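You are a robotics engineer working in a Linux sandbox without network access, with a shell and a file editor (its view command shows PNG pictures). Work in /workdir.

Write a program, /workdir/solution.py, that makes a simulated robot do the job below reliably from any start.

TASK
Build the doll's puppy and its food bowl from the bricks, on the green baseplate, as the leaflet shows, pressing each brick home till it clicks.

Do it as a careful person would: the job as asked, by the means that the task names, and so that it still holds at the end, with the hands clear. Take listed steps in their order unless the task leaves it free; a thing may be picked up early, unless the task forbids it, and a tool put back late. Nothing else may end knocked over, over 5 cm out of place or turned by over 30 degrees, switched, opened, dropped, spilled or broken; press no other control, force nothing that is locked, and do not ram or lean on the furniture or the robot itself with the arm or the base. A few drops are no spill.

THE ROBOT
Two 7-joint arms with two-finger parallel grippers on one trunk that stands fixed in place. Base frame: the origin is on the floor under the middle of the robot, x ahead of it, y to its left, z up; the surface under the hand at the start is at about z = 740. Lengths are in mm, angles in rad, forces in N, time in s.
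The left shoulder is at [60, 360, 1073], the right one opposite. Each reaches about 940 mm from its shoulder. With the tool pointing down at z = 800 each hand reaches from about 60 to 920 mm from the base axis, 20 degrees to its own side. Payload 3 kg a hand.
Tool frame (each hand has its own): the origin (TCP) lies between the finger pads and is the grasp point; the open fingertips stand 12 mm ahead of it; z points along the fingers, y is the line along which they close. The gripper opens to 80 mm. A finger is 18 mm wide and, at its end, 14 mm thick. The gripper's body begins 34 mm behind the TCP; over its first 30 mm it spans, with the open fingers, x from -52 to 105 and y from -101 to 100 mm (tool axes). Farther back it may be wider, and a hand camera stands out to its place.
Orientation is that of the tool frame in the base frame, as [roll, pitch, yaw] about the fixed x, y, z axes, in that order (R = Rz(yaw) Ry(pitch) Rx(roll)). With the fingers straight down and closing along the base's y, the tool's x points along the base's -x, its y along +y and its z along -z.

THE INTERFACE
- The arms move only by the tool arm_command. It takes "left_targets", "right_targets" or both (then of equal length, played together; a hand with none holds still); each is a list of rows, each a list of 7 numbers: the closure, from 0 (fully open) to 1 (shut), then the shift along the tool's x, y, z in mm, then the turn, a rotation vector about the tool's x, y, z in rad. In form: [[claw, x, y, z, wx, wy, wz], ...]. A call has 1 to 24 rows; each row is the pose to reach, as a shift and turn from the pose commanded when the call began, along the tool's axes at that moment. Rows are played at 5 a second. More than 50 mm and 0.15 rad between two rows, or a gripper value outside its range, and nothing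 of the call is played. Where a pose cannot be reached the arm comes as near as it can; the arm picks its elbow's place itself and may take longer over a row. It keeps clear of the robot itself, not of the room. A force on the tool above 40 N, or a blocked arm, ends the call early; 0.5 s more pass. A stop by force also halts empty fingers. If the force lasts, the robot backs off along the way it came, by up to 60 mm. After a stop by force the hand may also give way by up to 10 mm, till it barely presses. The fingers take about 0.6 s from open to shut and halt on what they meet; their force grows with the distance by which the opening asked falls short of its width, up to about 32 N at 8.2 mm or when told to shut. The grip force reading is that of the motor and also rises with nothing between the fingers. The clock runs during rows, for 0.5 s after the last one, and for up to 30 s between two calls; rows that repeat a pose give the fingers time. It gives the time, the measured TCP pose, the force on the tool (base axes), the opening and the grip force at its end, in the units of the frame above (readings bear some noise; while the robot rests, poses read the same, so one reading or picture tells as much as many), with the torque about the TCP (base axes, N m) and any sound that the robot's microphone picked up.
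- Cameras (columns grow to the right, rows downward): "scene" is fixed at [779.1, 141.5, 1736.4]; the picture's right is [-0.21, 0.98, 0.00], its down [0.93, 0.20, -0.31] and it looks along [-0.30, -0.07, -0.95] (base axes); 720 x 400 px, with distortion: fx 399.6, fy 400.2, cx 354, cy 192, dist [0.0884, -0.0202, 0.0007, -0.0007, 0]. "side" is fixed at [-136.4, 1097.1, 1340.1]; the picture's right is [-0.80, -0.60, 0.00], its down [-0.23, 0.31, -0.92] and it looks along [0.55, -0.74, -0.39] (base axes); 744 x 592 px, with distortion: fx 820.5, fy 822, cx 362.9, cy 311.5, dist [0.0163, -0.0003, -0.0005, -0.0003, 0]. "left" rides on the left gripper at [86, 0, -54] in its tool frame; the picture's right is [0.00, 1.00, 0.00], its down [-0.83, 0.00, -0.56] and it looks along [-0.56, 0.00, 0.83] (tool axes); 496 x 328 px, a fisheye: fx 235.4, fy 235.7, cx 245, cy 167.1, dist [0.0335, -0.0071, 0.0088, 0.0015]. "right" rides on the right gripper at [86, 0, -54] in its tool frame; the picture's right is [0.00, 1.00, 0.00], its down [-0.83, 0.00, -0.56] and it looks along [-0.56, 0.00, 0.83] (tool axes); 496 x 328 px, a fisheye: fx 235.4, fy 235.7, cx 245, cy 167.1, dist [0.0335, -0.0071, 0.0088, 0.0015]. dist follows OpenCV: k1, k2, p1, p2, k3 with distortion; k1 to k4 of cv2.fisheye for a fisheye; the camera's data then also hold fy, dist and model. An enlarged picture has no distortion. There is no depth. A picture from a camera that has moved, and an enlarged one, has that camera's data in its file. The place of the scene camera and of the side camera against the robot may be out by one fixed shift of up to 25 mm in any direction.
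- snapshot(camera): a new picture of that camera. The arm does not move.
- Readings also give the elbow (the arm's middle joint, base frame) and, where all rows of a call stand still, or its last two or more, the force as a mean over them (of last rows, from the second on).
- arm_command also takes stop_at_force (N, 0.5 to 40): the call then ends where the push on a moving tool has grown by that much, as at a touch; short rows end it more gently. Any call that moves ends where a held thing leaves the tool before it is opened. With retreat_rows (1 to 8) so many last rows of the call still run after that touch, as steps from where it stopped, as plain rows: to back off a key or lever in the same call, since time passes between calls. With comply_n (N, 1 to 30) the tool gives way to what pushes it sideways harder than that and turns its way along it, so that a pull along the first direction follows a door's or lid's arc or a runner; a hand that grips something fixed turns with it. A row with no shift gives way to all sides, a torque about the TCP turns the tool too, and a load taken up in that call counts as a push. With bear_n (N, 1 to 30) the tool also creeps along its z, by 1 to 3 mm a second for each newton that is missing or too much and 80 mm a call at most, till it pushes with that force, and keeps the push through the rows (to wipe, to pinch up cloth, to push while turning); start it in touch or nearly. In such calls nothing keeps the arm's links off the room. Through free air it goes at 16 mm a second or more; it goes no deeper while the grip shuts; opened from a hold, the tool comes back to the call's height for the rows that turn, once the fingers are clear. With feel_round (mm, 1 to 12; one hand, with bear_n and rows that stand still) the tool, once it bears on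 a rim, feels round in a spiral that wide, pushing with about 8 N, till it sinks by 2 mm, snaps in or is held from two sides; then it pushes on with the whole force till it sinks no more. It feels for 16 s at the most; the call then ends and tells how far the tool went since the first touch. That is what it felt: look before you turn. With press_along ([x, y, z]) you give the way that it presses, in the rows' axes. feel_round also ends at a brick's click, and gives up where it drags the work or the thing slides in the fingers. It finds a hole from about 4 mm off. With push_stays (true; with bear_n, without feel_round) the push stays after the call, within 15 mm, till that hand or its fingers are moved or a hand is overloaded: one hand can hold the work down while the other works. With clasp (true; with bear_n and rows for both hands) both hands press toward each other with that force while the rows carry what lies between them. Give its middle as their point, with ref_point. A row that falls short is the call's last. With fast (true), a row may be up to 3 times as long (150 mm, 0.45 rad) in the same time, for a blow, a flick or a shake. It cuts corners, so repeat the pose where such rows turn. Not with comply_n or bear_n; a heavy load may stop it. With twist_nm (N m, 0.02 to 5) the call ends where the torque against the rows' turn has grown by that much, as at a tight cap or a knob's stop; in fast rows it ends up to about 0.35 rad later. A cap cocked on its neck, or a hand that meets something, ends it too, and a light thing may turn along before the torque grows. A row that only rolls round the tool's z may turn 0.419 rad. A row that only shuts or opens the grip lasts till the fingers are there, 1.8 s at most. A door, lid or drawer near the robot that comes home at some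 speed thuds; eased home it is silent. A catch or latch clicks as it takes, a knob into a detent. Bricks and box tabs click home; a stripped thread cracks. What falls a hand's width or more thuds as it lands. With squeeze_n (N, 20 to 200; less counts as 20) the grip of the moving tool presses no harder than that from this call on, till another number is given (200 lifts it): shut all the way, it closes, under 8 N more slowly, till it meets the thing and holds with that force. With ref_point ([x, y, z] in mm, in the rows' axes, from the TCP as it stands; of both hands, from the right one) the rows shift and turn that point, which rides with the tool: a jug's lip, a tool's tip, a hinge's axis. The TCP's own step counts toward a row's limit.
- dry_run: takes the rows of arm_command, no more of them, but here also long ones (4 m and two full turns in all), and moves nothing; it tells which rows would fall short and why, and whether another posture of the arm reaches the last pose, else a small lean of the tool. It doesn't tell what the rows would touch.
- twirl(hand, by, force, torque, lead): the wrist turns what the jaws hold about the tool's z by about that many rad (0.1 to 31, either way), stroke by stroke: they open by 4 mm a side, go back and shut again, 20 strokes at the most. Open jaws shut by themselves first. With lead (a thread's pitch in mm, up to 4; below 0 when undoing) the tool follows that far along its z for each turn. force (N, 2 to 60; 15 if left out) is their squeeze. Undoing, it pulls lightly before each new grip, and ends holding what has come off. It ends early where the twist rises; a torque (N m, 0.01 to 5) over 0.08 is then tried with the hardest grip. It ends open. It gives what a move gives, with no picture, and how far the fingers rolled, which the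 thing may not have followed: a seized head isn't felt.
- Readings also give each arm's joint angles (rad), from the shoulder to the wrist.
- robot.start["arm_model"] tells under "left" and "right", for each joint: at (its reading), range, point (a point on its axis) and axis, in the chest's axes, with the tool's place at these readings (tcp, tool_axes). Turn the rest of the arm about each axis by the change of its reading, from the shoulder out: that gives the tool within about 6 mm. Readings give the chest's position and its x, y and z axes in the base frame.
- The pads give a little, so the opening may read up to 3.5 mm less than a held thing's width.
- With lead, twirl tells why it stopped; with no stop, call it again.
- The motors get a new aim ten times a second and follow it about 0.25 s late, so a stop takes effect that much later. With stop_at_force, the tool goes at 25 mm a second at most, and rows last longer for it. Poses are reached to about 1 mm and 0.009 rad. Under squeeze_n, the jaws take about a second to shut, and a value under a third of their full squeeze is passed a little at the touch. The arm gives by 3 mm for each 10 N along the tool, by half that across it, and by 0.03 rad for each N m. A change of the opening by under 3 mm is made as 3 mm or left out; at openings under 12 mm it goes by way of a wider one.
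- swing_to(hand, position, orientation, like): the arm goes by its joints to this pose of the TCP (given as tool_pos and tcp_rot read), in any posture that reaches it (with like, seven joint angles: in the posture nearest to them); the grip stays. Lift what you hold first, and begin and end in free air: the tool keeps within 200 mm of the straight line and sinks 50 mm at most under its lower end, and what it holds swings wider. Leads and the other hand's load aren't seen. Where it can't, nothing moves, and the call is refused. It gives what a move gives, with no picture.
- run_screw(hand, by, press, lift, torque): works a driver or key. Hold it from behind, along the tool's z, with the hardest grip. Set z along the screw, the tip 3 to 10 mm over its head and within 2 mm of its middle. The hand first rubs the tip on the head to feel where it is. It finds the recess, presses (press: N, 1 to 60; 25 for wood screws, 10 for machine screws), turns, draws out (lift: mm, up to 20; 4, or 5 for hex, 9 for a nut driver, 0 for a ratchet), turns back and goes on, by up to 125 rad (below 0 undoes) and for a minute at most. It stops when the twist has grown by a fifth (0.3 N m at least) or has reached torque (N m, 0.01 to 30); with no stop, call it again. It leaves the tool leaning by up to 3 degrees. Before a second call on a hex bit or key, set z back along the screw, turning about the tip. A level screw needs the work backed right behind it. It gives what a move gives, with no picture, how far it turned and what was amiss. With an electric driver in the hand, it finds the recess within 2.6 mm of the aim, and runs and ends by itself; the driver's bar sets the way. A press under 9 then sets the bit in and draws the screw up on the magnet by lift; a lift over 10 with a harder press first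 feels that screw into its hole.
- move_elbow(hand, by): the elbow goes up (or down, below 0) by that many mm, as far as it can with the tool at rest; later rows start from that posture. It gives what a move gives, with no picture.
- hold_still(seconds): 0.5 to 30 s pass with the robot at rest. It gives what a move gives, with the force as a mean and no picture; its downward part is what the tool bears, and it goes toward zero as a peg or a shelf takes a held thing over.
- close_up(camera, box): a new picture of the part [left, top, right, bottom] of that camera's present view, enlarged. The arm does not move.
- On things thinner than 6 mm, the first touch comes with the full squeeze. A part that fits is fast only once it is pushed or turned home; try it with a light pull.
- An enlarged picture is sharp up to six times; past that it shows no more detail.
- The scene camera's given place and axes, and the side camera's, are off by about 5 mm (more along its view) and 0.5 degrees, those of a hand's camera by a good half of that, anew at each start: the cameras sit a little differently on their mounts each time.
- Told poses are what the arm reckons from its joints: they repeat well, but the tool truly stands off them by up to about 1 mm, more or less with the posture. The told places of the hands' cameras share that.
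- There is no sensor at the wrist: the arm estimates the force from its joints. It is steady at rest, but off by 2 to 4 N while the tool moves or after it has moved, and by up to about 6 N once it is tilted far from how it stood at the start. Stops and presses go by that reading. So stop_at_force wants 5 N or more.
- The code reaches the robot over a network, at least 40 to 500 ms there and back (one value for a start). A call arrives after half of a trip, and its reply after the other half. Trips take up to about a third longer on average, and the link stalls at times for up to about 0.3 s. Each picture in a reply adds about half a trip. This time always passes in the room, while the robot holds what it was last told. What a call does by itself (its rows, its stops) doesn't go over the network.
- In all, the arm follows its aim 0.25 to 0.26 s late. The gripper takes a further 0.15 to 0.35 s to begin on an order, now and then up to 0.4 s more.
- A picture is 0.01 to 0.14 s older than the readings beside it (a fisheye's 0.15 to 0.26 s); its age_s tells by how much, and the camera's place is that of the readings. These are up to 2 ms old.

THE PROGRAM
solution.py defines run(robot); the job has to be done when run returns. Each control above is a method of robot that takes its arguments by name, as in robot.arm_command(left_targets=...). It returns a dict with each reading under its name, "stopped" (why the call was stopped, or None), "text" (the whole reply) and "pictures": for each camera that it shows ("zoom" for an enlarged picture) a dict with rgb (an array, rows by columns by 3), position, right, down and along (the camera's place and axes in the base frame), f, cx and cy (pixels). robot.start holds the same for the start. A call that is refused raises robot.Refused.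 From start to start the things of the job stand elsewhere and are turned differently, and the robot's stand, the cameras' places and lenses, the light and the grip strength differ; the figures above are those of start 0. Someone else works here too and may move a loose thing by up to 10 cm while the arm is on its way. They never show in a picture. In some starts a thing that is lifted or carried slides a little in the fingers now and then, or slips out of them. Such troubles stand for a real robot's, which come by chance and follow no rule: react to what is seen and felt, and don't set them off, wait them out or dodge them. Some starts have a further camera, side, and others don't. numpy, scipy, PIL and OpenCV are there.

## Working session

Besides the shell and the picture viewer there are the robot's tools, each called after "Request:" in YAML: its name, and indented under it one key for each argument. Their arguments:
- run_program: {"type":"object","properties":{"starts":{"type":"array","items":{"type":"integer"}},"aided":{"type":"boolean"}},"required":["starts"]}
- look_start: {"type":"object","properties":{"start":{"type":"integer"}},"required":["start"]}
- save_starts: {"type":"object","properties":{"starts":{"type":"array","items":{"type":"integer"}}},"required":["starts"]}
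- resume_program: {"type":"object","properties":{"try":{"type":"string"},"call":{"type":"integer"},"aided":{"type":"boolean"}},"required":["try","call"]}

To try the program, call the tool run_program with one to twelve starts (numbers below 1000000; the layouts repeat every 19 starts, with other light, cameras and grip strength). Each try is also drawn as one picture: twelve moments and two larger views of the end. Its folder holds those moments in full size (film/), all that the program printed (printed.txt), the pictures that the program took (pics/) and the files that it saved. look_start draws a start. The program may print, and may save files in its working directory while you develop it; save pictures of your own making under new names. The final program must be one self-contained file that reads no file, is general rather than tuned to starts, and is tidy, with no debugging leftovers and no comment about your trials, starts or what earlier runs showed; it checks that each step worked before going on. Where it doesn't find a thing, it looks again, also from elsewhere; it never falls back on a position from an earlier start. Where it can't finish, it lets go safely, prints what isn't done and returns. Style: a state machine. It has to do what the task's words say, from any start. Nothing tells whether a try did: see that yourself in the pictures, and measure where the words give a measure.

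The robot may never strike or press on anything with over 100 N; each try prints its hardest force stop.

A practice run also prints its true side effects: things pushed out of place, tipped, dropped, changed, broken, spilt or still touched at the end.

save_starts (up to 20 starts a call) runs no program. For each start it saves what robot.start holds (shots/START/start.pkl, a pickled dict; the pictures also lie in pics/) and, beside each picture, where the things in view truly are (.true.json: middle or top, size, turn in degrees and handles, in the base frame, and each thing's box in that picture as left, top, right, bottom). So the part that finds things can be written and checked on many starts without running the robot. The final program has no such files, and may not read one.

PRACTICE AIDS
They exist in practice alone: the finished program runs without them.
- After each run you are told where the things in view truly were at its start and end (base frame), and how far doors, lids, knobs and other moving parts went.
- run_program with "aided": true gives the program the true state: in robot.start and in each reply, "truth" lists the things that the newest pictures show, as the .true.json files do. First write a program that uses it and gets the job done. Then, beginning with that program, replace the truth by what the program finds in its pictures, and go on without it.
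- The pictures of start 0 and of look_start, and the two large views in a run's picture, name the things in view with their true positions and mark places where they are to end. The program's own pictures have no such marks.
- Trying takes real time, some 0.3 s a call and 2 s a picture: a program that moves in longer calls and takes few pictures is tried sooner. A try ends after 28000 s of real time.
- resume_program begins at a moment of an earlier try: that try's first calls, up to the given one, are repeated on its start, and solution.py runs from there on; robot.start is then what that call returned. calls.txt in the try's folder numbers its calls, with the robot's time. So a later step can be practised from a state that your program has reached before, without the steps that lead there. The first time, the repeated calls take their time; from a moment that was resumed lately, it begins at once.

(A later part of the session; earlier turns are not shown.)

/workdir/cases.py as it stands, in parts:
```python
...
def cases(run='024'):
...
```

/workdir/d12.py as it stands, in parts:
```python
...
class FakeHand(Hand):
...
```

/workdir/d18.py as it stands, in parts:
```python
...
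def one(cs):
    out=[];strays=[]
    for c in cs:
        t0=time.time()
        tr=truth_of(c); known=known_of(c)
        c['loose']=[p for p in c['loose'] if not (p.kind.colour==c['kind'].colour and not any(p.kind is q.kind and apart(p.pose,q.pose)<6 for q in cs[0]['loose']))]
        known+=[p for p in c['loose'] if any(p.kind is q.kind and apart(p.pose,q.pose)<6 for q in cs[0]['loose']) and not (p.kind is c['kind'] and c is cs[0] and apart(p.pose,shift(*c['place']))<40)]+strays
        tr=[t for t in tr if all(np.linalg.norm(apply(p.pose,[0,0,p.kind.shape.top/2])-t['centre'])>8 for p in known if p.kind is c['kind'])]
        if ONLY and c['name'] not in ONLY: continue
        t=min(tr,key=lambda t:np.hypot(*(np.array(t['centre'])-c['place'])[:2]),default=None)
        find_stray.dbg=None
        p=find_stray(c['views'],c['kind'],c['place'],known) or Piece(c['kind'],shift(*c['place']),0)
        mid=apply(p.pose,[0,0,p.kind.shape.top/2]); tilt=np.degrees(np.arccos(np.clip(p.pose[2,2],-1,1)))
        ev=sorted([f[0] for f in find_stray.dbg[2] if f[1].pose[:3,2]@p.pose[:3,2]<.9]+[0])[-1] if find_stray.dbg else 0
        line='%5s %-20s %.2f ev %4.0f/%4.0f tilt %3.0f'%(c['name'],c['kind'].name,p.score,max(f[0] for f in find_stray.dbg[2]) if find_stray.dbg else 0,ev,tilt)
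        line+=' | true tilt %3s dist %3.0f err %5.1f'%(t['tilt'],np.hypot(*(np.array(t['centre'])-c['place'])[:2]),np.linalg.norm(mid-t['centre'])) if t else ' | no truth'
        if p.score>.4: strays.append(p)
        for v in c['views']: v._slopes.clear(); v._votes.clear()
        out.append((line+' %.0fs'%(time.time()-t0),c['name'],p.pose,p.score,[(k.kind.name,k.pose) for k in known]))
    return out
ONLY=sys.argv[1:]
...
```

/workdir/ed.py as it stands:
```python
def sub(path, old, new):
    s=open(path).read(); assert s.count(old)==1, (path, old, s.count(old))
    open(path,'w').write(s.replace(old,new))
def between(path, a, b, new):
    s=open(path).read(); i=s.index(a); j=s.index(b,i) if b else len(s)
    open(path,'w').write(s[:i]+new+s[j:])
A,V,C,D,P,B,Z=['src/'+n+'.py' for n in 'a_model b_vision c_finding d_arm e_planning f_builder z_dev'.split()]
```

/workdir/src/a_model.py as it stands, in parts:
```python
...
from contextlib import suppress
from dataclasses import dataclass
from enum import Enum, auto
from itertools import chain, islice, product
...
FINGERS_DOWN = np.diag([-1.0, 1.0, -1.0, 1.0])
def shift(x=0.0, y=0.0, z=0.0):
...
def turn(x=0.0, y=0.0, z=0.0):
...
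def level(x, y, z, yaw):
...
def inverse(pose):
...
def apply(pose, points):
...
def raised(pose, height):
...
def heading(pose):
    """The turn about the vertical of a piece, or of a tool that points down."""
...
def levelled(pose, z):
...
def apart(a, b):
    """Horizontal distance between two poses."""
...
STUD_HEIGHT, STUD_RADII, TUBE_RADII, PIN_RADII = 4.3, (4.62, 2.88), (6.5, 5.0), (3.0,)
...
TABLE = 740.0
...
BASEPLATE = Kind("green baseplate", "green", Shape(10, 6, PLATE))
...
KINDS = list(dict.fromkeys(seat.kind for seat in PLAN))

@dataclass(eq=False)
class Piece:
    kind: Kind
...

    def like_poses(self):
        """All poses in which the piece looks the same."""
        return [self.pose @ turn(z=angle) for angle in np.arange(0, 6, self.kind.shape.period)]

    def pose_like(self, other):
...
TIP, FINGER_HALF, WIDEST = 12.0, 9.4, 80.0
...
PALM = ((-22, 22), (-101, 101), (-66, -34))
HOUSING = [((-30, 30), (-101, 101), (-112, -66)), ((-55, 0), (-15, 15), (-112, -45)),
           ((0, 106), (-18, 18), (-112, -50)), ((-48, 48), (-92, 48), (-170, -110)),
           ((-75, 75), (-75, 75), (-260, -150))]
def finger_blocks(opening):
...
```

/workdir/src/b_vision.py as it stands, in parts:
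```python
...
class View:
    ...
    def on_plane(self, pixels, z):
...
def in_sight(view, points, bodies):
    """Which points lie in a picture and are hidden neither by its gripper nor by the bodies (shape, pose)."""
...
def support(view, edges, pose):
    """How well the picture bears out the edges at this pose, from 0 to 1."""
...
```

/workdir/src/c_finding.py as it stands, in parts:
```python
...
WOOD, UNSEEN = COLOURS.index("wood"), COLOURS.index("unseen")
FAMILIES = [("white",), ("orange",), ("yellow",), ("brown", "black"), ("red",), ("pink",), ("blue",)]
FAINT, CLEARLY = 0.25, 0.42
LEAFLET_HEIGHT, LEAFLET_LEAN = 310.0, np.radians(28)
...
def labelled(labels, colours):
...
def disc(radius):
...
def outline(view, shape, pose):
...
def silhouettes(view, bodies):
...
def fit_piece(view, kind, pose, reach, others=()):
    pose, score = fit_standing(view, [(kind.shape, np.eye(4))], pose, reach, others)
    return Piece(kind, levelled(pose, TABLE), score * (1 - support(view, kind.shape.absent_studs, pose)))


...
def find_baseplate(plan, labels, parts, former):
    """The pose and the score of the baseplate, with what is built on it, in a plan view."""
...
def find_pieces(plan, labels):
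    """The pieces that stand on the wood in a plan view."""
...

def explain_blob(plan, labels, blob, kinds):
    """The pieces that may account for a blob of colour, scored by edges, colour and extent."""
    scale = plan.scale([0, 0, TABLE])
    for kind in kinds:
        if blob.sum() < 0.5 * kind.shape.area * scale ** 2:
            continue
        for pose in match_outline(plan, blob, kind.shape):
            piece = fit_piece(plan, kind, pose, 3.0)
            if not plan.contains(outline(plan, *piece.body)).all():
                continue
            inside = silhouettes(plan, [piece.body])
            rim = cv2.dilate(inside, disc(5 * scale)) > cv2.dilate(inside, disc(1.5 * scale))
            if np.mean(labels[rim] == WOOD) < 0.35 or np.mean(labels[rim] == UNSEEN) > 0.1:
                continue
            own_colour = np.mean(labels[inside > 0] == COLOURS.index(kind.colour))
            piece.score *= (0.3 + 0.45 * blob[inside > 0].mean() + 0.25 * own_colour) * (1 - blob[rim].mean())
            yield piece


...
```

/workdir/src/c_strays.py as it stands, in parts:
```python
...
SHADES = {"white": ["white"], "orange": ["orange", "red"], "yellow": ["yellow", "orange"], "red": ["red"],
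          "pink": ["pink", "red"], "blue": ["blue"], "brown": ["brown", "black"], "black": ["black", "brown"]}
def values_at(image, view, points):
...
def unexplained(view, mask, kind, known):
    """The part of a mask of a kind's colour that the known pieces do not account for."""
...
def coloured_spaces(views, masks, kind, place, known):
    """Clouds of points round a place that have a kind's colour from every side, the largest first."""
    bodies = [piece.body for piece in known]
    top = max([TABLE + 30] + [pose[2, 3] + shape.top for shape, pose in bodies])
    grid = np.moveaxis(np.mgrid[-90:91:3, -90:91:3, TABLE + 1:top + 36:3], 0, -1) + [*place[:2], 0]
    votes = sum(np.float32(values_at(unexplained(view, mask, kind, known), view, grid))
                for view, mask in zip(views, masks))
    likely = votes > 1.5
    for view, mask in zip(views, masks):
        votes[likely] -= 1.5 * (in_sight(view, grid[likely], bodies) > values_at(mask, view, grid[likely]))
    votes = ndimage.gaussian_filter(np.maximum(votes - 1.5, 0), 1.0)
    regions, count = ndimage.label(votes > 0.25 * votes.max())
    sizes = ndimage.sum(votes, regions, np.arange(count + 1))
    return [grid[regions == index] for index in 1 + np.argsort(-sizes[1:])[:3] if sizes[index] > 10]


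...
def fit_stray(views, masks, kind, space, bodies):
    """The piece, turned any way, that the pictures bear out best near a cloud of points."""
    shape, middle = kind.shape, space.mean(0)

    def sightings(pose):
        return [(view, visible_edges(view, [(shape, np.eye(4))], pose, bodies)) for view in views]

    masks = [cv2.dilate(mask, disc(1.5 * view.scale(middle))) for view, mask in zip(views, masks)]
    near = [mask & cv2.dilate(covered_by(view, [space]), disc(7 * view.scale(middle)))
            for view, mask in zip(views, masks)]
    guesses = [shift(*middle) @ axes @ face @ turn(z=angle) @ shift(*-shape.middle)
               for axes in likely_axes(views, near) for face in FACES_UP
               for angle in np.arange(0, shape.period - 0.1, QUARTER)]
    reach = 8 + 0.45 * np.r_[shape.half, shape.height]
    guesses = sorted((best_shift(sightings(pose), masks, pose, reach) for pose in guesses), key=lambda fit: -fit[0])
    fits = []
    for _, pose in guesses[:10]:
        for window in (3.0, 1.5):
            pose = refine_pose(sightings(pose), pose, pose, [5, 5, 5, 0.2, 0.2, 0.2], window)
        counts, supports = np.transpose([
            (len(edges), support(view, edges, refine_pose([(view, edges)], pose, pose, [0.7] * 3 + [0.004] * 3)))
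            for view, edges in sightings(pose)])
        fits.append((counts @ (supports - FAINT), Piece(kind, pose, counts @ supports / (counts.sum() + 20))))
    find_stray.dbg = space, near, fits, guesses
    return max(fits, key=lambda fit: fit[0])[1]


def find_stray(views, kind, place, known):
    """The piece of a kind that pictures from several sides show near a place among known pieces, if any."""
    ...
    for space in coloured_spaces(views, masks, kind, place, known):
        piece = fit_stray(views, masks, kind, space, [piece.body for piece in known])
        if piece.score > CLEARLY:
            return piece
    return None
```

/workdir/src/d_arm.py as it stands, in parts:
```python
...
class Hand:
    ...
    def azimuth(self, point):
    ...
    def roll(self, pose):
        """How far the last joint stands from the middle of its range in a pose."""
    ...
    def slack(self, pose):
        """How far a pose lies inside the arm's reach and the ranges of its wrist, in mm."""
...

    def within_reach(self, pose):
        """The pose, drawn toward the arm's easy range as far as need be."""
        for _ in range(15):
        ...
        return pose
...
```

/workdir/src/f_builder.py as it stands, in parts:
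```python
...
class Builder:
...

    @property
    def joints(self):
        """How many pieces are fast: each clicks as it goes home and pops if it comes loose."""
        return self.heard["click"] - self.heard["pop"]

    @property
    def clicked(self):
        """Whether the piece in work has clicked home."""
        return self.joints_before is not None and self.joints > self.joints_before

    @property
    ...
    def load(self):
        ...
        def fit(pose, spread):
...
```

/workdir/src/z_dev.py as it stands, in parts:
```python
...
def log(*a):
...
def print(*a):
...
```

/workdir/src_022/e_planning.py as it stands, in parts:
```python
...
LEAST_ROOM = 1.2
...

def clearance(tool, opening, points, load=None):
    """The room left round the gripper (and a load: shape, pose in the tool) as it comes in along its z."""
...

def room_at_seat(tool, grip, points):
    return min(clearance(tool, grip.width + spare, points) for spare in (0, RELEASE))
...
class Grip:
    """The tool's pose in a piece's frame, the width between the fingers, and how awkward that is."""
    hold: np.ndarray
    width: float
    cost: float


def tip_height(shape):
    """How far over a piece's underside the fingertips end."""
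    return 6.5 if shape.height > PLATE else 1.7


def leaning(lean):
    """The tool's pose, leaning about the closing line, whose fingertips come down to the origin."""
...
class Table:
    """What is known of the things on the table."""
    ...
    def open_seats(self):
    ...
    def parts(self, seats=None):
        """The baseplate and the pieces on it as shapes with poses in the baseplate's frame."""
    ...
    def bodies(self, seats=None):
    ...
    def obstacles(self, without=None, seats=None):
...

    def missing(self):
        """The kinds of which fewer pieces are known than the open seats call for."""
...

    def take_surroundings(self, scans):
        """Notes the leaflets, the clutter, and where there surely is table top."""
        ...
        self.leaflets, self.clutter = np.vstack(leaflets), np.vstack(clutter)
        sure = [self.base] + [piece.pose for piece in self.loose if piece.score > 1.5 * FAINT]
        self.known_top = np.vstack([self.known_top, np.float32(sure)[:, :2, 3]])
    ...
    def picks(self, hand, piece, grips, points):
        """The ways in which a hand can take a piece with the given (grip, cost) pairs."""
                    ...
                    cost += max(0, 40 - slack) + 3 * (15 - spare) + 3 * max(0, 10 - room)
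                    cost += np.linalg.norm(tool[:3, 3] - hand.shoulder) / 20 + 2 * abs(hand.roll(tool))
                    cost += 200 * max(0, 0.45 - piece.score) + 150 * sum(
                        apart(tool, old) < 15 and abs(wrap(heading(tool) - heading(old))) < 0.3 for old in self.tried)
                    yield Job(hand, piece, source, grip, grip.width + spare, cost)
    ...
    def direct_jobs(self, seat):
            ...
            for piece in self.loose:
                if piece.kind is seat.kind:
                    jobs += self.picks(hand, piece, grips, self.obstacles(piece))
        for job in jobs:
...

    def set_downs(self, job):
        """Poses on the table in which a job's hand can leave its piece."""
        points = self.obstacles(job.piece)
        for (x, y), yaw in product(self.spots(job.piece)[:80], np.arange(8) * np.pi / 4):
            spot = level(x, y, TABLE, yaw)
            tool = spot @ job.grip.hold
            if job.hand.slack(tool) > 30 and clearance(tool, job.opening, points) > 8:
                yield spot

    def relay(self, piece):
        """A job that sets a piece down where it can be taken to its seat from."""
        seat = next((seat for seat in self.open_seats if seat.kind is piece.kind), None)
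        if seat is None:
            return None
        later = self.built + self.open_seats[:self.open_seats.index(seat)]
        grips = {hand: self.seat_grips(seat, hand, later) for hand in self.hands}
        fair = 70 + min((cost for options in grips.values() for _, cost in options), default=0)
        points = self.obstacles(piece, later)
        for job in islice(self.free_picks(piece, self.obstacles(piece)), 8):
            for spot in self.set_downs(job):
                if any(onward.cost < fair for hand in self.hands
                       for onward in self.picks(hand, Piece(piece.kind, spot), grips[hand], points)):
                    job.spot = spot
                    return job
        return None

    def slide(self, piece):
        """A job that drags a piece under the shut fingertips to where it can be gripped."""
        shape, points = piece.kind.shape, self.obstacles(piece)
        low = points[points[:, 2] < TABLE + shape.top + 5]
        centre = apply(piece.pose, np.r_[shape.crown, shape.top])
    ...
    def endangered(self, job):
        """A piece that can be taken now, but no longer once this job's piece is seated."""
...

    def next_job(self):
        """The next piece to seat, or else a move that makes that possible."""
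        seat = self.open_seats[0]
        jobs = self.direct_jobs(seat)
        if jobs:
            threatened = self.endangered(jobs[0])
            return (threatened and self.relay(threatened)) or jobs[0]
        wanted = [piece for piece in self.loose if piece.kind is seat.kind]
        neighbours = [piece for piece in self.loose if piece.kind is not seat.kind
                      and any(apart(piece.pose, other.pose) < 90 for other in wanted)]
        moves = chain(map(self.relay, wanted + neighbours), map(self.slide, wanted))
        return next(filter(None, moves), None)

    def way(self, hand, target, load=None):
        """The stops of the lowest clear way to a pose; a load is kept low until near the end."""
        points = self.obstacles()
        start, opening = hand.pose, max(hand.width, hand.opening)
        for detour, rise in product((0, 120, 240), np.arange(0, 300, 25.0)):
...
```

```bash
cd /workdir && python3 - <<'E'
from ed import *
S='src/c_strays.py'
sub(S,'votes[likely] -= 1.5 * (in_sight(view, grid[likely], bodies) > values_at(mask, view, grid[likely]))','votes[likely] -= in_sight(view, grid[likely], bodies) > values_at(mask, view, grid[likely])')
sub(S,'for window in (3.0, 1.5):','for window in (3.0, 2.2, 1.5):')
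sub(S,'''    """The piece, turned any way, that the pictures bear out best near a cloud of points."""''','''    """The evidence for the piece, turned any way, that the pictures bear out best near a cloud of points."""''')
sub(S,"    return max(fits, key=lambda fit: fit[0])[1]\n","    return max(fits, key=lambda fit: fit[0])\n")
sub(S,'''        piece = fit_stray(views, masks, kind, space, [piece.body for piece in known])
        if piece.score > CLEARLY:
            return piece
    return None
''','''        evidence, piece = fit_stray(views, masks, kind, space, [other.body for other in known])
        if piece.score > CLEARLY and evidence > 80:
            if piece.pose[2, 2] > np.cos(0.05) and abs(piece.pose[2, 3] - TABLE) < 2.0:
                piece.pose = levelled(piece.pose, TABLE)
            return piece
    return None


def suspect_places(scans, kind, last, known):
    """Where plan views show a kind's colour with no known piece to account for it, and its last place."""
    ranked = [(80.0, last)]
    for plan, labels in scans:
        scale = plan.scale([0, 0, TABLE])
        mask = np.uint8(unexplained(plan, labelled(labels, SHADES[kind.colour]), kind, known))
        mask = cv2.morphologyEx(cv2.morphologyEx(mask, cv2.MORPH_CLOSE, disc(scale)), cv2.MORPH_OPEN, disc(2 * scale))
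        _, _, stats, centres = cv2.connectedComponentsWithStats(mask)
        for area, centre in zip(stats[1:, cv2.CC_STAT_AREA] / scale ** 2, centres[1:]):
            place = plan.on_plane(centre, TABLE + 10)
            if 60 < area < 4 * kind.shape.area:
                ranked.append((np.linalg.norm((place - last)[:2]) / 2 + 40 * abs(np.log(area / kind.shape.area)), place))
    places = []
    for _, place in sorted(ranked, key=lambda entry: entry[0]):
        if all(np.linalg.norm((place - other)[:2]) > 35 for other in places):
            places.append(place)
    return places[:5]
''')
sub(A,'''    def like_poses(self):
        """All poses in which the piece looks the same."""
        return [self.pose @ turn(z=angle) for angle in np.arange(0, 6, self.kind.shape.period)]
''','''    @property
    def astray(self):
        """Whether it does anything but stand upright on the table."""
        return not np.allclose(self.pose[2], [0, 0, 1, TABLE])

    def like_poses(self):
        """All upright poses in which the piece looks the same."""
        angles = [0] if self.astray else np.arange(0, 6, self.kind.shape.period)
        return [self.pose @ turn(z=angle) for angle in angles]
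''')
sub(C,'''    return Piece(kind, levelled(pose, TABLE), score * (1 - support(view, kind.shape.absent_studs, pose)))
''','''    doubt = support(view, kind.shape.absent_studs, pose)
    if not len(kind.shape.studs):
        doubt = max(doubt, support(view, kind.shape.underside, raised(pose, kind.shape.height)))
    return Piece(kind, levelled(pose, TABLE), score * (1 - doubt))
''')
sub(C,'''def explain_blob(''','''def is_gone(plan, labels, piece):
    """Whether a plan view shows bare wood where a piece was."""
    wood = labels[silhouettes(plan, [piece.body]) > 0] == WOOD
    return wood.sum() > 0.4 * cv2.contourArea(outline(plan, *piece.body))


def explain_blob(''')
sub(C,'FAINT, CLEARLY = 0.25, 0.42','FAINT, FAIRLY, CLEARLY = 0.25, 0.36, 0.42')
sub(D,'''    def within_reach(''','''    def side_lean(self, pose):
        """How far the tool leans out of the arm's own plane; the elbow has to swing out for that."""
        return abs((turn(z=-self.azimuth(pose[:3, 3])) @ pose)[1, 2])

    def within_reach(''')
# ---- planning
sub(P,'''@dataclass(eq=False)
class Job:''','''def pad_share(shape, hold, gap):
    """How much of the poorer pad has the piece under it, with the pads that far apart."""
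    pad = np.array(list(product(np.linspace(-8, 8, 6), [gap / 2], np.linspace(-4, TIP - 0.7, 6))))
    return min((apply(hold, pad * [1, side, 1]) @ shape.planes[:, :3].T < shape.planes[:, 3]).all(1).mean()
               for side in (1, -1))


def righted(shape, hold):
    """The most upright pose in which a piece can be let go on the table, over the origin, and what that costs."""
    options = []
    for lean, lowest in RIGHTING_LEANS:
        pose = FINGERS_DOWN @ turn(y=lean) @ inverse(hold)
        bottom = apply(pose, shape.hull)[:, 2].min()
        drop = max(0.5, bottom - lowest + 1.5)
        if drop < 4:
            cost = 100 * np.arccos(np.clip(pose[2, 2], -1, 1)) + 30 * abs(lean) + 4 * drop
            options.append((cost, shift(*-apply(pose, shape.middle)[:2], TABLE + drop - bottom) @ pose))
    return min(options, key=lambda option: option[0], default=(np.inf, None))


def stray_grips(piece, square):
    """Grips for a piece that lies anyhow, the best first; one that is not square turns it as it closes."""
    shape, down = piece.kind.shape, -piece.pose[2, :3]
    headings = [turn(z=angle)[:3, 0] @ piece.pose[:3, :3] for angle in np.arange(24) * np.pi / 12]
    grips = []
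    for across in [*np.eye(3), *-np.eye(3)] if square else headings:
        low, high = np.sort(shape.hull @ across)[[0, -1]]
        if abs(across @ down) > 0.65 or high - low > WIDEST - 12:
            continue
        along = np.cross(across, down) / np.linalg.norm(np.cross(across, down))
        frame = shift(*shape.middle + ((low + high) / 2 - shape.middle @ across) * across)
        frame[:3, :3] = np.c_[-along, across, np.cross(across, along)]
        bottom = apply(inverse(frame), shape.hull)[:, 2].min()
        gap = max(high - low - 2 - 2 * STUD_HEIGHT * abs(across[2]), 0) * square
        for lean, aside, up in product(np.radians(range(-45, 46, 9 if square else 15)),
                                       (0, -6, 6, -12, 12, -22, 22)[:7 if square else 3], (2.2, 4, 7, 11, 16, 22)):
            hold = frame @ shift(aside, 0, bottom + up) @ leaning(lean)
            share = pad_share(shape, hold, gap)
            if share > 0.05:
                cost, ending = righted(shape, hold)
                cost += 30 * abs(lean) + 6 / share + 60 * square * abs(across[2]) + abs(aside) / 2
                grips.append(Grip(hold, high - low, cost, ending, square))
    return sorted((grip for grip in grips if grip.ending is not None), key=lambda grip: grip.cost)


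@dataclass(eq=False)
class Job:''')
sub(P,'''    """The tool's pose in a piece's frame, the width between the fingers, and how awkward that is."""
    hold: np.ndarray
    width: float
    cost: float
''','''    """The tool's pose in a piece's frame, the width between the fingers, and how awkward that is.

    The ending is the piece's pose when it is set down again, but for its place and heading.
    """
    hold: np.ndarray
    width: float
    cost: float
    ending: np.ndarray = field(default_factory=lambda: shift(z=TABLE))
    square: bool = True
''')
sub(A,'from dataclasses import dataclass\n','from dataclasses import dataclass, field\n')
between(P,'def clearance','def room_at_seat','''def gripper_blocks(opening):
    return np.concatenate([finger_blocks(opening), np.array([PALM] + HOUSING, float) + [-4, 4]])


def lowest_point(tool, blocks):
    return tool[2, 3] + (blocks * tool[2, :3, None]).min(2).sum(1).min()


RIGHTING_LEANS = [(lean, lowest_point(FINGERS_DOWN @ turn(y=lean), gripper_blocks(WIDEST)))
                  for lean in np.radians(np.arange(-45, 61, 4.5))]


def clearance(tool, opening, points, load=None):
    """The room left round the gripper (and a load: shape, pose in the tool) as it comes in along its z."""
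    blocks = gripper_blocks(opening)
    if load is not None:
        hull = apply(load[1], load[0].hull)
        blocks = np.concatenate([blocks, [np.c_[hull.min(0), hull.max(0)]]])
    lowest = lowest_point(tool, blocks)
    if lowest < TABLE + LEAST_ROOM / 2:
        return lowest - TABLE - LEAST_ROOM
    local = apply(inverse(tool), points)
    local = local[(np.abs(local[:, :2]) < 140).all(1) & (local[:, 2] < blocks[:, 2, 1].max() + 30)]
    beside = np.maximum(blocks[:, None, :2, 0] - local[:, :2], local[:, :2] - blocks[:, None, :2, 1])
    gaps = np.maximum(beside.max(2), local[:, 2] - blocks[:, 2, 1:])
    return float(gaps.min(initial=30.0))


''')
between(P,'    def missing(self)','    def take_surroundings','''    def sure_of(self, kind):
        """The loose pieces of a kind that were seen well, but no more than the open seats call for."""
        pieces = sorted((piece for piece in self.loose if piece.kind is kind), key=lambda piece: -piece.score)
        return [piece for piece in pieces if piece.score > FAIRLY][:self.wanted(kind)]

    def wanted(self, kind):
        return sum(seat.kind is kind for seat in self.open_seats)

    def missing(self):
        return [kind for kind in KINDS if len(self.sure_of(kind)) < self.wanted(kind)]

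    def known(self):
        built = [Piece(seat.kind, self.base @ seat.pose) for seat in self.built]
        return [Piece(BASEPLATE, self.base)] + built + [piece for kind in KINDS for piece in self.sure_of(kind)]

    def locate_baseplate(self, scans):
        """Brings the baseplate's pose up to date from (plan view, labels) pairs."""
        pose, score = max((find_baseplate(*scan, self.parts(), self.base) for scan in scans), key=lambda fit: fit[1])
        if score > FAINT:
            self.base = levelled(pose, TABLE)
            if not self.built:
                self.base = min(Piece(BASEPLATE, self.base).like_poses(), key=self.remoteness)

    def take_stock(self, scans):
        """Brings the baseplate's pose and the loose pieces up to date."""
        self.locate_baseplate(scans)
        found = []
        for plan, labels in scans:
            labels = np.where(silhouettes(plan, self.bodies()), UNSEEN, labels)
            found += find_pieces(plan, labels)
            self.loose = [piece for piece in self.loose if not is_gone(plan, labels, piece)]
        for piece in sorted(found, key=lambda piece: -piece.score):
            rivals = [other for other in self.loose if apart(piece.pose, other.pose) < 18]
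            if not any(other.astray or other.score > piece.score for other in rivals):
                self.loose = [other for other in self.loose if other not in rivals] + [piece]

    def admit(self, piece):
        """Takes in a piece that was looked at from all sides, in place of what it was taken for before."""
        known = self.known()
        self.loose = [other for other in self.loose if other in known or apart(piece.pose, other.pose) > 25] + [piece]

''')
sub(P,"piece.score > 1.5 * FAINT]","piece.score > FAIRLY]")
sub(P,"""                    cost += np.linalg.norm(tool[:3, 3] - hand.shoulder) / 20 + 2 * abs(hand.roll(tool))
""","""                    cost += np.linalg.norm(tool[:3, 3] - hand.shoulder) / 20 + 2 * abs(hand.roll(tool))
                    cost += 40 * hand.side_lean(tool)
""")
sub(P,"                if piece.kind is seat.kind:\n                    jobs +=","                if piece.kind is seat.kind and not piece.astray:\n                    jobs +=")
between(P,'    def set_downs','    def relay','''    def set_downs(self, job):
        """Poses on the table in which a job's hand can leave its piece."""
        points, hand, hold = self.obstacles(job.piece), job.hand, job.grip.hold
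        for x, y in self.spots(job.piece)[:80]:
            spots = [level(x, y, 0, yaw) @ job.grip.ending for yaw in np.arange(12) * np.pi / 6]
            for spot in sorted(spots, key=lambda spot: hand.side_lean(spot @ hold)):
                tool = spot @ hold
                if hand.slack(tool) > 30 and hand.side_lean(tool) < 0.4 and clearance(tool, job.opening, points) > 8:
                    yield spot

    def rescue(self, piece):
        """A job that takes a piece that is astray to a free spot, and turns it as far upright as may be."""
        points = self.obstacles()
        for square in (True, False):
            jobs = []
            for grip in stray_grips(piece, square):
                if len(jobs) < 30:
                    jobs += [job for hand in self.hands for job in self.picks(hand, piece, [(grip, grip.cost)], points)]
            for job in sorted(jobs, key=lambda job: job.cost):
                job.spot = next(self.set_downs(job), None)
                if job.spot is not None:
                    return job
        return None

''')
between(P,'    def next_job','    def way','''    def next_job(self):
        """The next piece to seat, or else a move that makes that possible."""
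        rescues = filter(None, (self.rescue(piece) for piece in self.loose if piece.astray))
        for job in rescues:
            return job
        seat = self.open_seats[0]
        jobs = self.direct_jobs(seat)
        if jobs:
            threatened = self.endangered(jobs[0])
            return (threatened and self.relay(threatened)) or jobs[0]
        wanted = [piece for piece in self.loose if piece.kind is seat.kind]
        neighbours = [piece for piece in self.loose if piece.kind is not seat.kind
                      and any(apart(piece.pose, other.pose) < 90 for other in wanted)]
        moves = chain(map(self.relay, wanted + neighbours), map(self.slide, wanted))
        return next(filter(None, moves), None)

''')
sub(P,"        if seat is None:\n            return None\n","        if seat is None or piece.astray:\n            return None\n")
sub(P,"        shape, points = piece.kind.shape, self.obstacles(piece)\n","        if piece.astray:\n            return None\n        shape, points = piece.kind.shape, self.obstacles(piece)\n")
sub('d18.py',"if p.score>.4: strays.append(p)","if p.score>.4: strays.append(p)")
E
cat > d20.py <<'E'
from d12 import *
from multiprocessing import Pool
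R=pickle.load(open('/tmp/strays.pkl','rb')); K={k.name:k for k in KINDS+[BASEPLATE]}
import cases as CS
KN={c['name']:c['kind'].name for c in CS.cases()}
def one(r):
    line,name,pose,score,known=r
    if score<.42 or ONLY and name not in ONLY: return
    T=Table([FakeHand('left'),FakeHand('right')]); T.base=known[0][1]
    T.loose=[Piece(K[n],p) for n,p in known[1:] if CLEAN==0 or abs(p[2,3]-740)<.01 or abs(p[2,2]-1)<1e-6]
    T.built=[]; T.known_top=np.float32([p[:2,3] for n,p in known])
    p=Piece(K[KN[name]],pose); T.loose.append(p); t=time.time(); j=T.rescue(p)
    tilt=lambda q:np.degrees(np.arccos(np.clip(q[2,2],-1,1)))
    s='%5s %-19s tilt %3.0f z %4.1f'%(name,p.kind.name,tilt(pose),apply(pose,p.kind.shape.hull)[:,2].min()-740)
    if j: s+=' -> %3.0f %s ax %s w%.0f+%.0f lean %2.0f/%2.0f share %.2f cost %.0f'%(tilt(j.spot),'sq' if j.grip.square else 'RO','xyz'[np.abs(j.grip.hold[:3,1]).argmax()],j.grip.width,j.opening-j.grip.width,180-tilt(j.tool),180-tilt(j.spot@j.grip.hold),pad_share(p.kind.shape,j.grip.hold,0),j.cost)
    else: s+=' NONE'
    return s+' %.0fs'%(time.time()-t)
CLEAN=1; ONLY=sys.argv[1:]
with Pool(2) as P_: print(*filter(None,P_.map(one,R,1)),sep='\n')
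E
time OMP_NUM_THREADS=1 OPENBLAS_NUM_THREADS=1 timeout 570 python3 d20.py
```

```text
  0.1 white 2x3 brick     tilt   0 z 10.4 ->   0 sq ax y w31+15 lean  0/ 0 share 1.00 cost 46 1s
  0.2 black 1x2 tile      tilt 177 z  0.2 -> 126 sq ax y w15+15 lean  3/54 share 0.33 cost 321 0s
  0.3 orange 2x4 plate    tilt   1 z  9.0 ->   1 sq ax x w63+8 lean  0/ 0 share 0.17 cost 119 1s
  0.4 brown 1x2 brick     tilt  90 z -0.6 NONE 17s
  0.5 brown 2x2 tile      tilt  92 z  6.6 ->  42 sq ax x w31+15 lean  1/49 share 0.28 cost 171 1s
  0.6 blue 2x2 brick      tilt  20 z 34.7 ->   2 sq ax x w31+15 lean  0/18 share 0.78 cost 67 1s
  0.7 white 2x2 brick     tilt 148 z  0.1 ->  94 sq ax y w31+15 lean  0/54 share 0.44 cost 253 2s
  0.8 orange sloped brick tilt 140 z -0.2 ->  81 sq ax y w31+15 lean  0/58 share 0.31 cost 250 2s
  0.9 orange 2x2 brick    tilt  89 z -1.0 ->  13 sq ax x w31+15 lean 45/32 share 0.22 cost 155 2s
 10.1 orange 2x2 brick    tilt 180 z -0.1 ->  99 sq ax x w31+15 lean 27/54 share 0.72 cost 285 1s
 10.3 orange sloped brick tilt   1 z 10.7 ->   1 sq ax y w31+15 lean  0/ 0 share 0.58 cost 56 1s
 10.4 white 2x2 brick     tilt 179 z -0.2 -> 103 sq ax y w31+15 lean 45/32 share 0.72 cost 289 1s
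 10.5 brown 2x2 tile      tilt   1 z 10.5 ->   0 sq ax x w31+15 lean  0/ 0 share 0.22 cost 79 0s
 10.6 pink 2x2 plate      tilt   1 z 33.8 ->   0 sq ax x w31+15 lean  1/ 0 share 0.33 cost 59 0s
 10.7 orange 2x4 brick    tilt 180 z  0.0 ->  94 sq ax y w31+15 lean 27/58 share 0.92 cost 266 1s
 11.1 orange sloped brick tilt   6 z  8.7 ->   1 sq ax y w31+15 lean  3/ 5 share 0.83 cost 54 1s
 11.2 white 2x3 brick     tilt  90 z  0.7 ->  22 sq ax x w47+15 lean 18/49 share 0.92 cost 125 1s
 11.3 orange 2x4 plate    tilt 158 z  5.1 ->  86 sq ax y w31+8 lean 22/58 share 0.42 cost 308 4s
 11.4 orange 2x4 brick    tilt 180 z  0.1 -> 112 sq ax x w63+15 lean 36/32 share 0.50 cost 301 3s
 11.5 yellow 2x2 tile     tilt 179 z 10.5 -> 126 sq ax x w31+15 lean  1/54 share 0.17 cost 340 1s
 11.7 brown 1x2 brick     tilt   0 z  1.8 ->   0 sq ax y w15+15 lean  0/ 0 share 0.50 cost 65 1s
 11.8 blue 2x2 brick      tilt   1 z 11.5 ->   0 sq ax y w31+15 lean  1/ 0 share 1.00 cost 43 1s
 11.9 white 2x2 brick     tilt 179 z -0.3 ->  99 sq ax x w31+15 lean 27/54 share 0.89 cost 279 1s
 12.1 brown 1x2 brick     tilt  90 z  0.0 ->  13 sq ax y w15+15 lean 45/32 share 0.72 cost 119 1s
 12.2 orange 2x2 brick    tilt   0 z 23.2 ->   0 sq ax y w31+15 lean  0/ 0 share 1.00 cost 48 1s
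 12.3 orange 2x4 plate    tilt 180 z  0.8 ->  99 sq ax y w31+15 lean 27/54 share 0.25 cost 301 1s
  3.1 brown 1x2 brick     tilt  90 z -0.9 ->  18 sq ax x w31+15 lean 27/45 share 0.50 cost 158 1s
  3.2 orange 2x4 plate    tilt   0 z  1.3 ->   0 sq ax y w31+15 lean  0/ 0 share 0.33 cost 60 0s
  3.3 orange sloped brick tilt  90 z -0.7 ->  18 sq ax x w31+15 lean 27/45 share 0.94 cost 150 1s
  3.4 orange 2x2 brick    tilt  90 z -0.2 ->   9 sq ax x w31+15 lean 36/45 share 0.58 cost 114 1s
  3.5 red 2x2 plate       tilt  24 z  0.9 ->   3 sq ax y w31+11 lean 27/ 0 share 0.14 cost 134 3s
  4.1 white 2x2 brick     tilt  11 z  1.3 ->   2 sq ax x w31+15 lean  2/ 9 share 0.86 cost 63 1s
  4.2 black 1x2 tile      tilt  30 z  0.4 ->   3 sq ax x w31+15 lean  9/36 share 0.14 cost 143 1s
  4.3 orange 2x2 brick    tilt   0 z 10.3 ->   0 sq ax x w31+15 lean  0/ 0 share 0.50 cost 58 1s
  4.4 brown 1x2 brick     tilt  91 z  0.3 ->  37 sq ax x w31+15 lean 18/36 share 0.44 cost 181 1s
  4.5 white 2x6 plate     tilt   0 z 11.3 ->   0 sq ax y w31+11 lean  0/ 0 share 0.33 cost 94 0s
  4.6 orange 2x4 plate    tilt   1 z 10.9 ->   1 sq ax x w63+8 lean  0/ 0 share 0.33 cost 103 0s
  4.7 orange 2x4 brick    tilt  90 z -0.6 ->   9 sq ax x w63+11 lean 27/54 share 0.19 cost 184 4s
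  4.8 yellow 2x2 tile     tilt  37 z  5.0 ->   8 sq ax x w31+15 lean 21/ 9 share 0.28 cost 110 1s
  4.9 white 2x3 brick     tilt  67 z  9.0 ->   0 sq ax x w47+15 lean 27/40 share 0.69 cost 102 1s
  5.1 white 2x2 brick     tilt  90 z -0.2 ->  22 sq ax y w31+15 lean 36/32 share 0.61 cost 134 1s
  5.2 orange sloped brick tilt   0 z 22.8 ->   0 sq ax y w31+15 lean  0/ 0 share 0.89 cost 47 1s
  5.3 orange 2x4 plate    tilt   1 z 10.0 ->   1 sq ax x w63+11 lean  0/ 0 share 0.11 cost 132 2s
  5.4 brown 1x2 brick     tilt  95 z -2.5 ->  23 sq ax x w31+15 lean 27/45 share 0.50 cost 148 1s
  5.5 white 2x3 brick     tilt  91 z -0.4 ->  23 sq ax x w47+15 lean 18/50 share 0.94 cost 134 2s
  5.6 red 2x2 plate       tilt 127 z  8.6 ->  47 sq ax x w31+15 lean 31/54 share 0.14 cost 245 2s
  6.2 white 2x6 plate     tilt  23 z  0.3 ->   5 sq ax y w31+15 lean 18/ 0 share 0.33 cost 76 1s
  6.3 red 2x2 plate       tilt  42 z  7.1 ->  15 sq ax y w31+15 lean  7/27 share 0.31 cost 114 2s
  6.4 white 2x3 brick     tilt  20 z  0.1 ->   2 sq ax x w47+15 lean  0/18 share 0.78 cost 64 1s
  6.5 orange 2x4 plate    tilt  38 z  6.4 ->  10 sq ax x w63+15 lean 19/ 9 share 0.28 cost 105 1s
  6.6 brown 1x2 brick     tilt  91 z -0.3 ->  41 sq ax x w31+15 lean 12/50 share 0.33 cost 160 1s
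  6.7 white 2x2 brick     tilt 179 z  0.1 -> 104 sq ax x w31+15 lean 45/32 share 0.92 cost 268 1s
  6.8 orange sloped brick tilt 139 z -0.2 ->  67 sq ax y w31+15 lean 36/36 share 0.56 cost 215 1s
  6.9 brown 2x2 tile      tilt   1 z 10.3 ->   1 sq ax x w31+15 lean  0/ 0 share 0.17 cost 93 1s
real	0m40.590s
user	1m19.577s
sys	0m0.118s
```

```bash
cd /workdir && ls && wc -l src/* && cat build.sh
```

```text
__pycache__
b1.py
b2.py
b3.py
base.py
build.sh
cases.py
d1.py
d10.py
d11.py
d12.py
d13.py
d14.py
d15.py
d16.py
d17.py
d18.py
d19.py
d2.py
d20.py
d3.py
d4.py
d5.py
d6.py
d7.py
d8.py
d9.py
dv.py
e1.py
e2.py
e3.py
e4.py
e5.py
ed.py
ev.py
l1.py
l2.py
mkres.py
mont.py
pics
raw.py
runs
shots
show.py
solution.py
src
src_018
src_019
src_022
st1.py
st2.py
start0
v
x0.py
x1.py
x2.py
x3.py
x4.py
   298 src/a_model.py
   203 src/b_vision.py
   281 src/c_finding.py
   133 src/c_strays.py
   219 src/d_arm.py
   400 src/e_planning.py
   450 src/f_builder.py
   102 src/z_dev.py
  2086 total
#!/bin/bash
# build.sh final | build.sh [experiment.py]
cd /workdir
if [ "$1" = final ]; then cat src/[a-y]_*.py > solution.py
else cat src/[a-y]_*.py > solution.py; sed "/^#EXPERIMENT/r ${1:-/dev/null}" src/z_dev.py >> solution.py; fi
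python3 -m py_compile solution.py && wc -l solution.py
```

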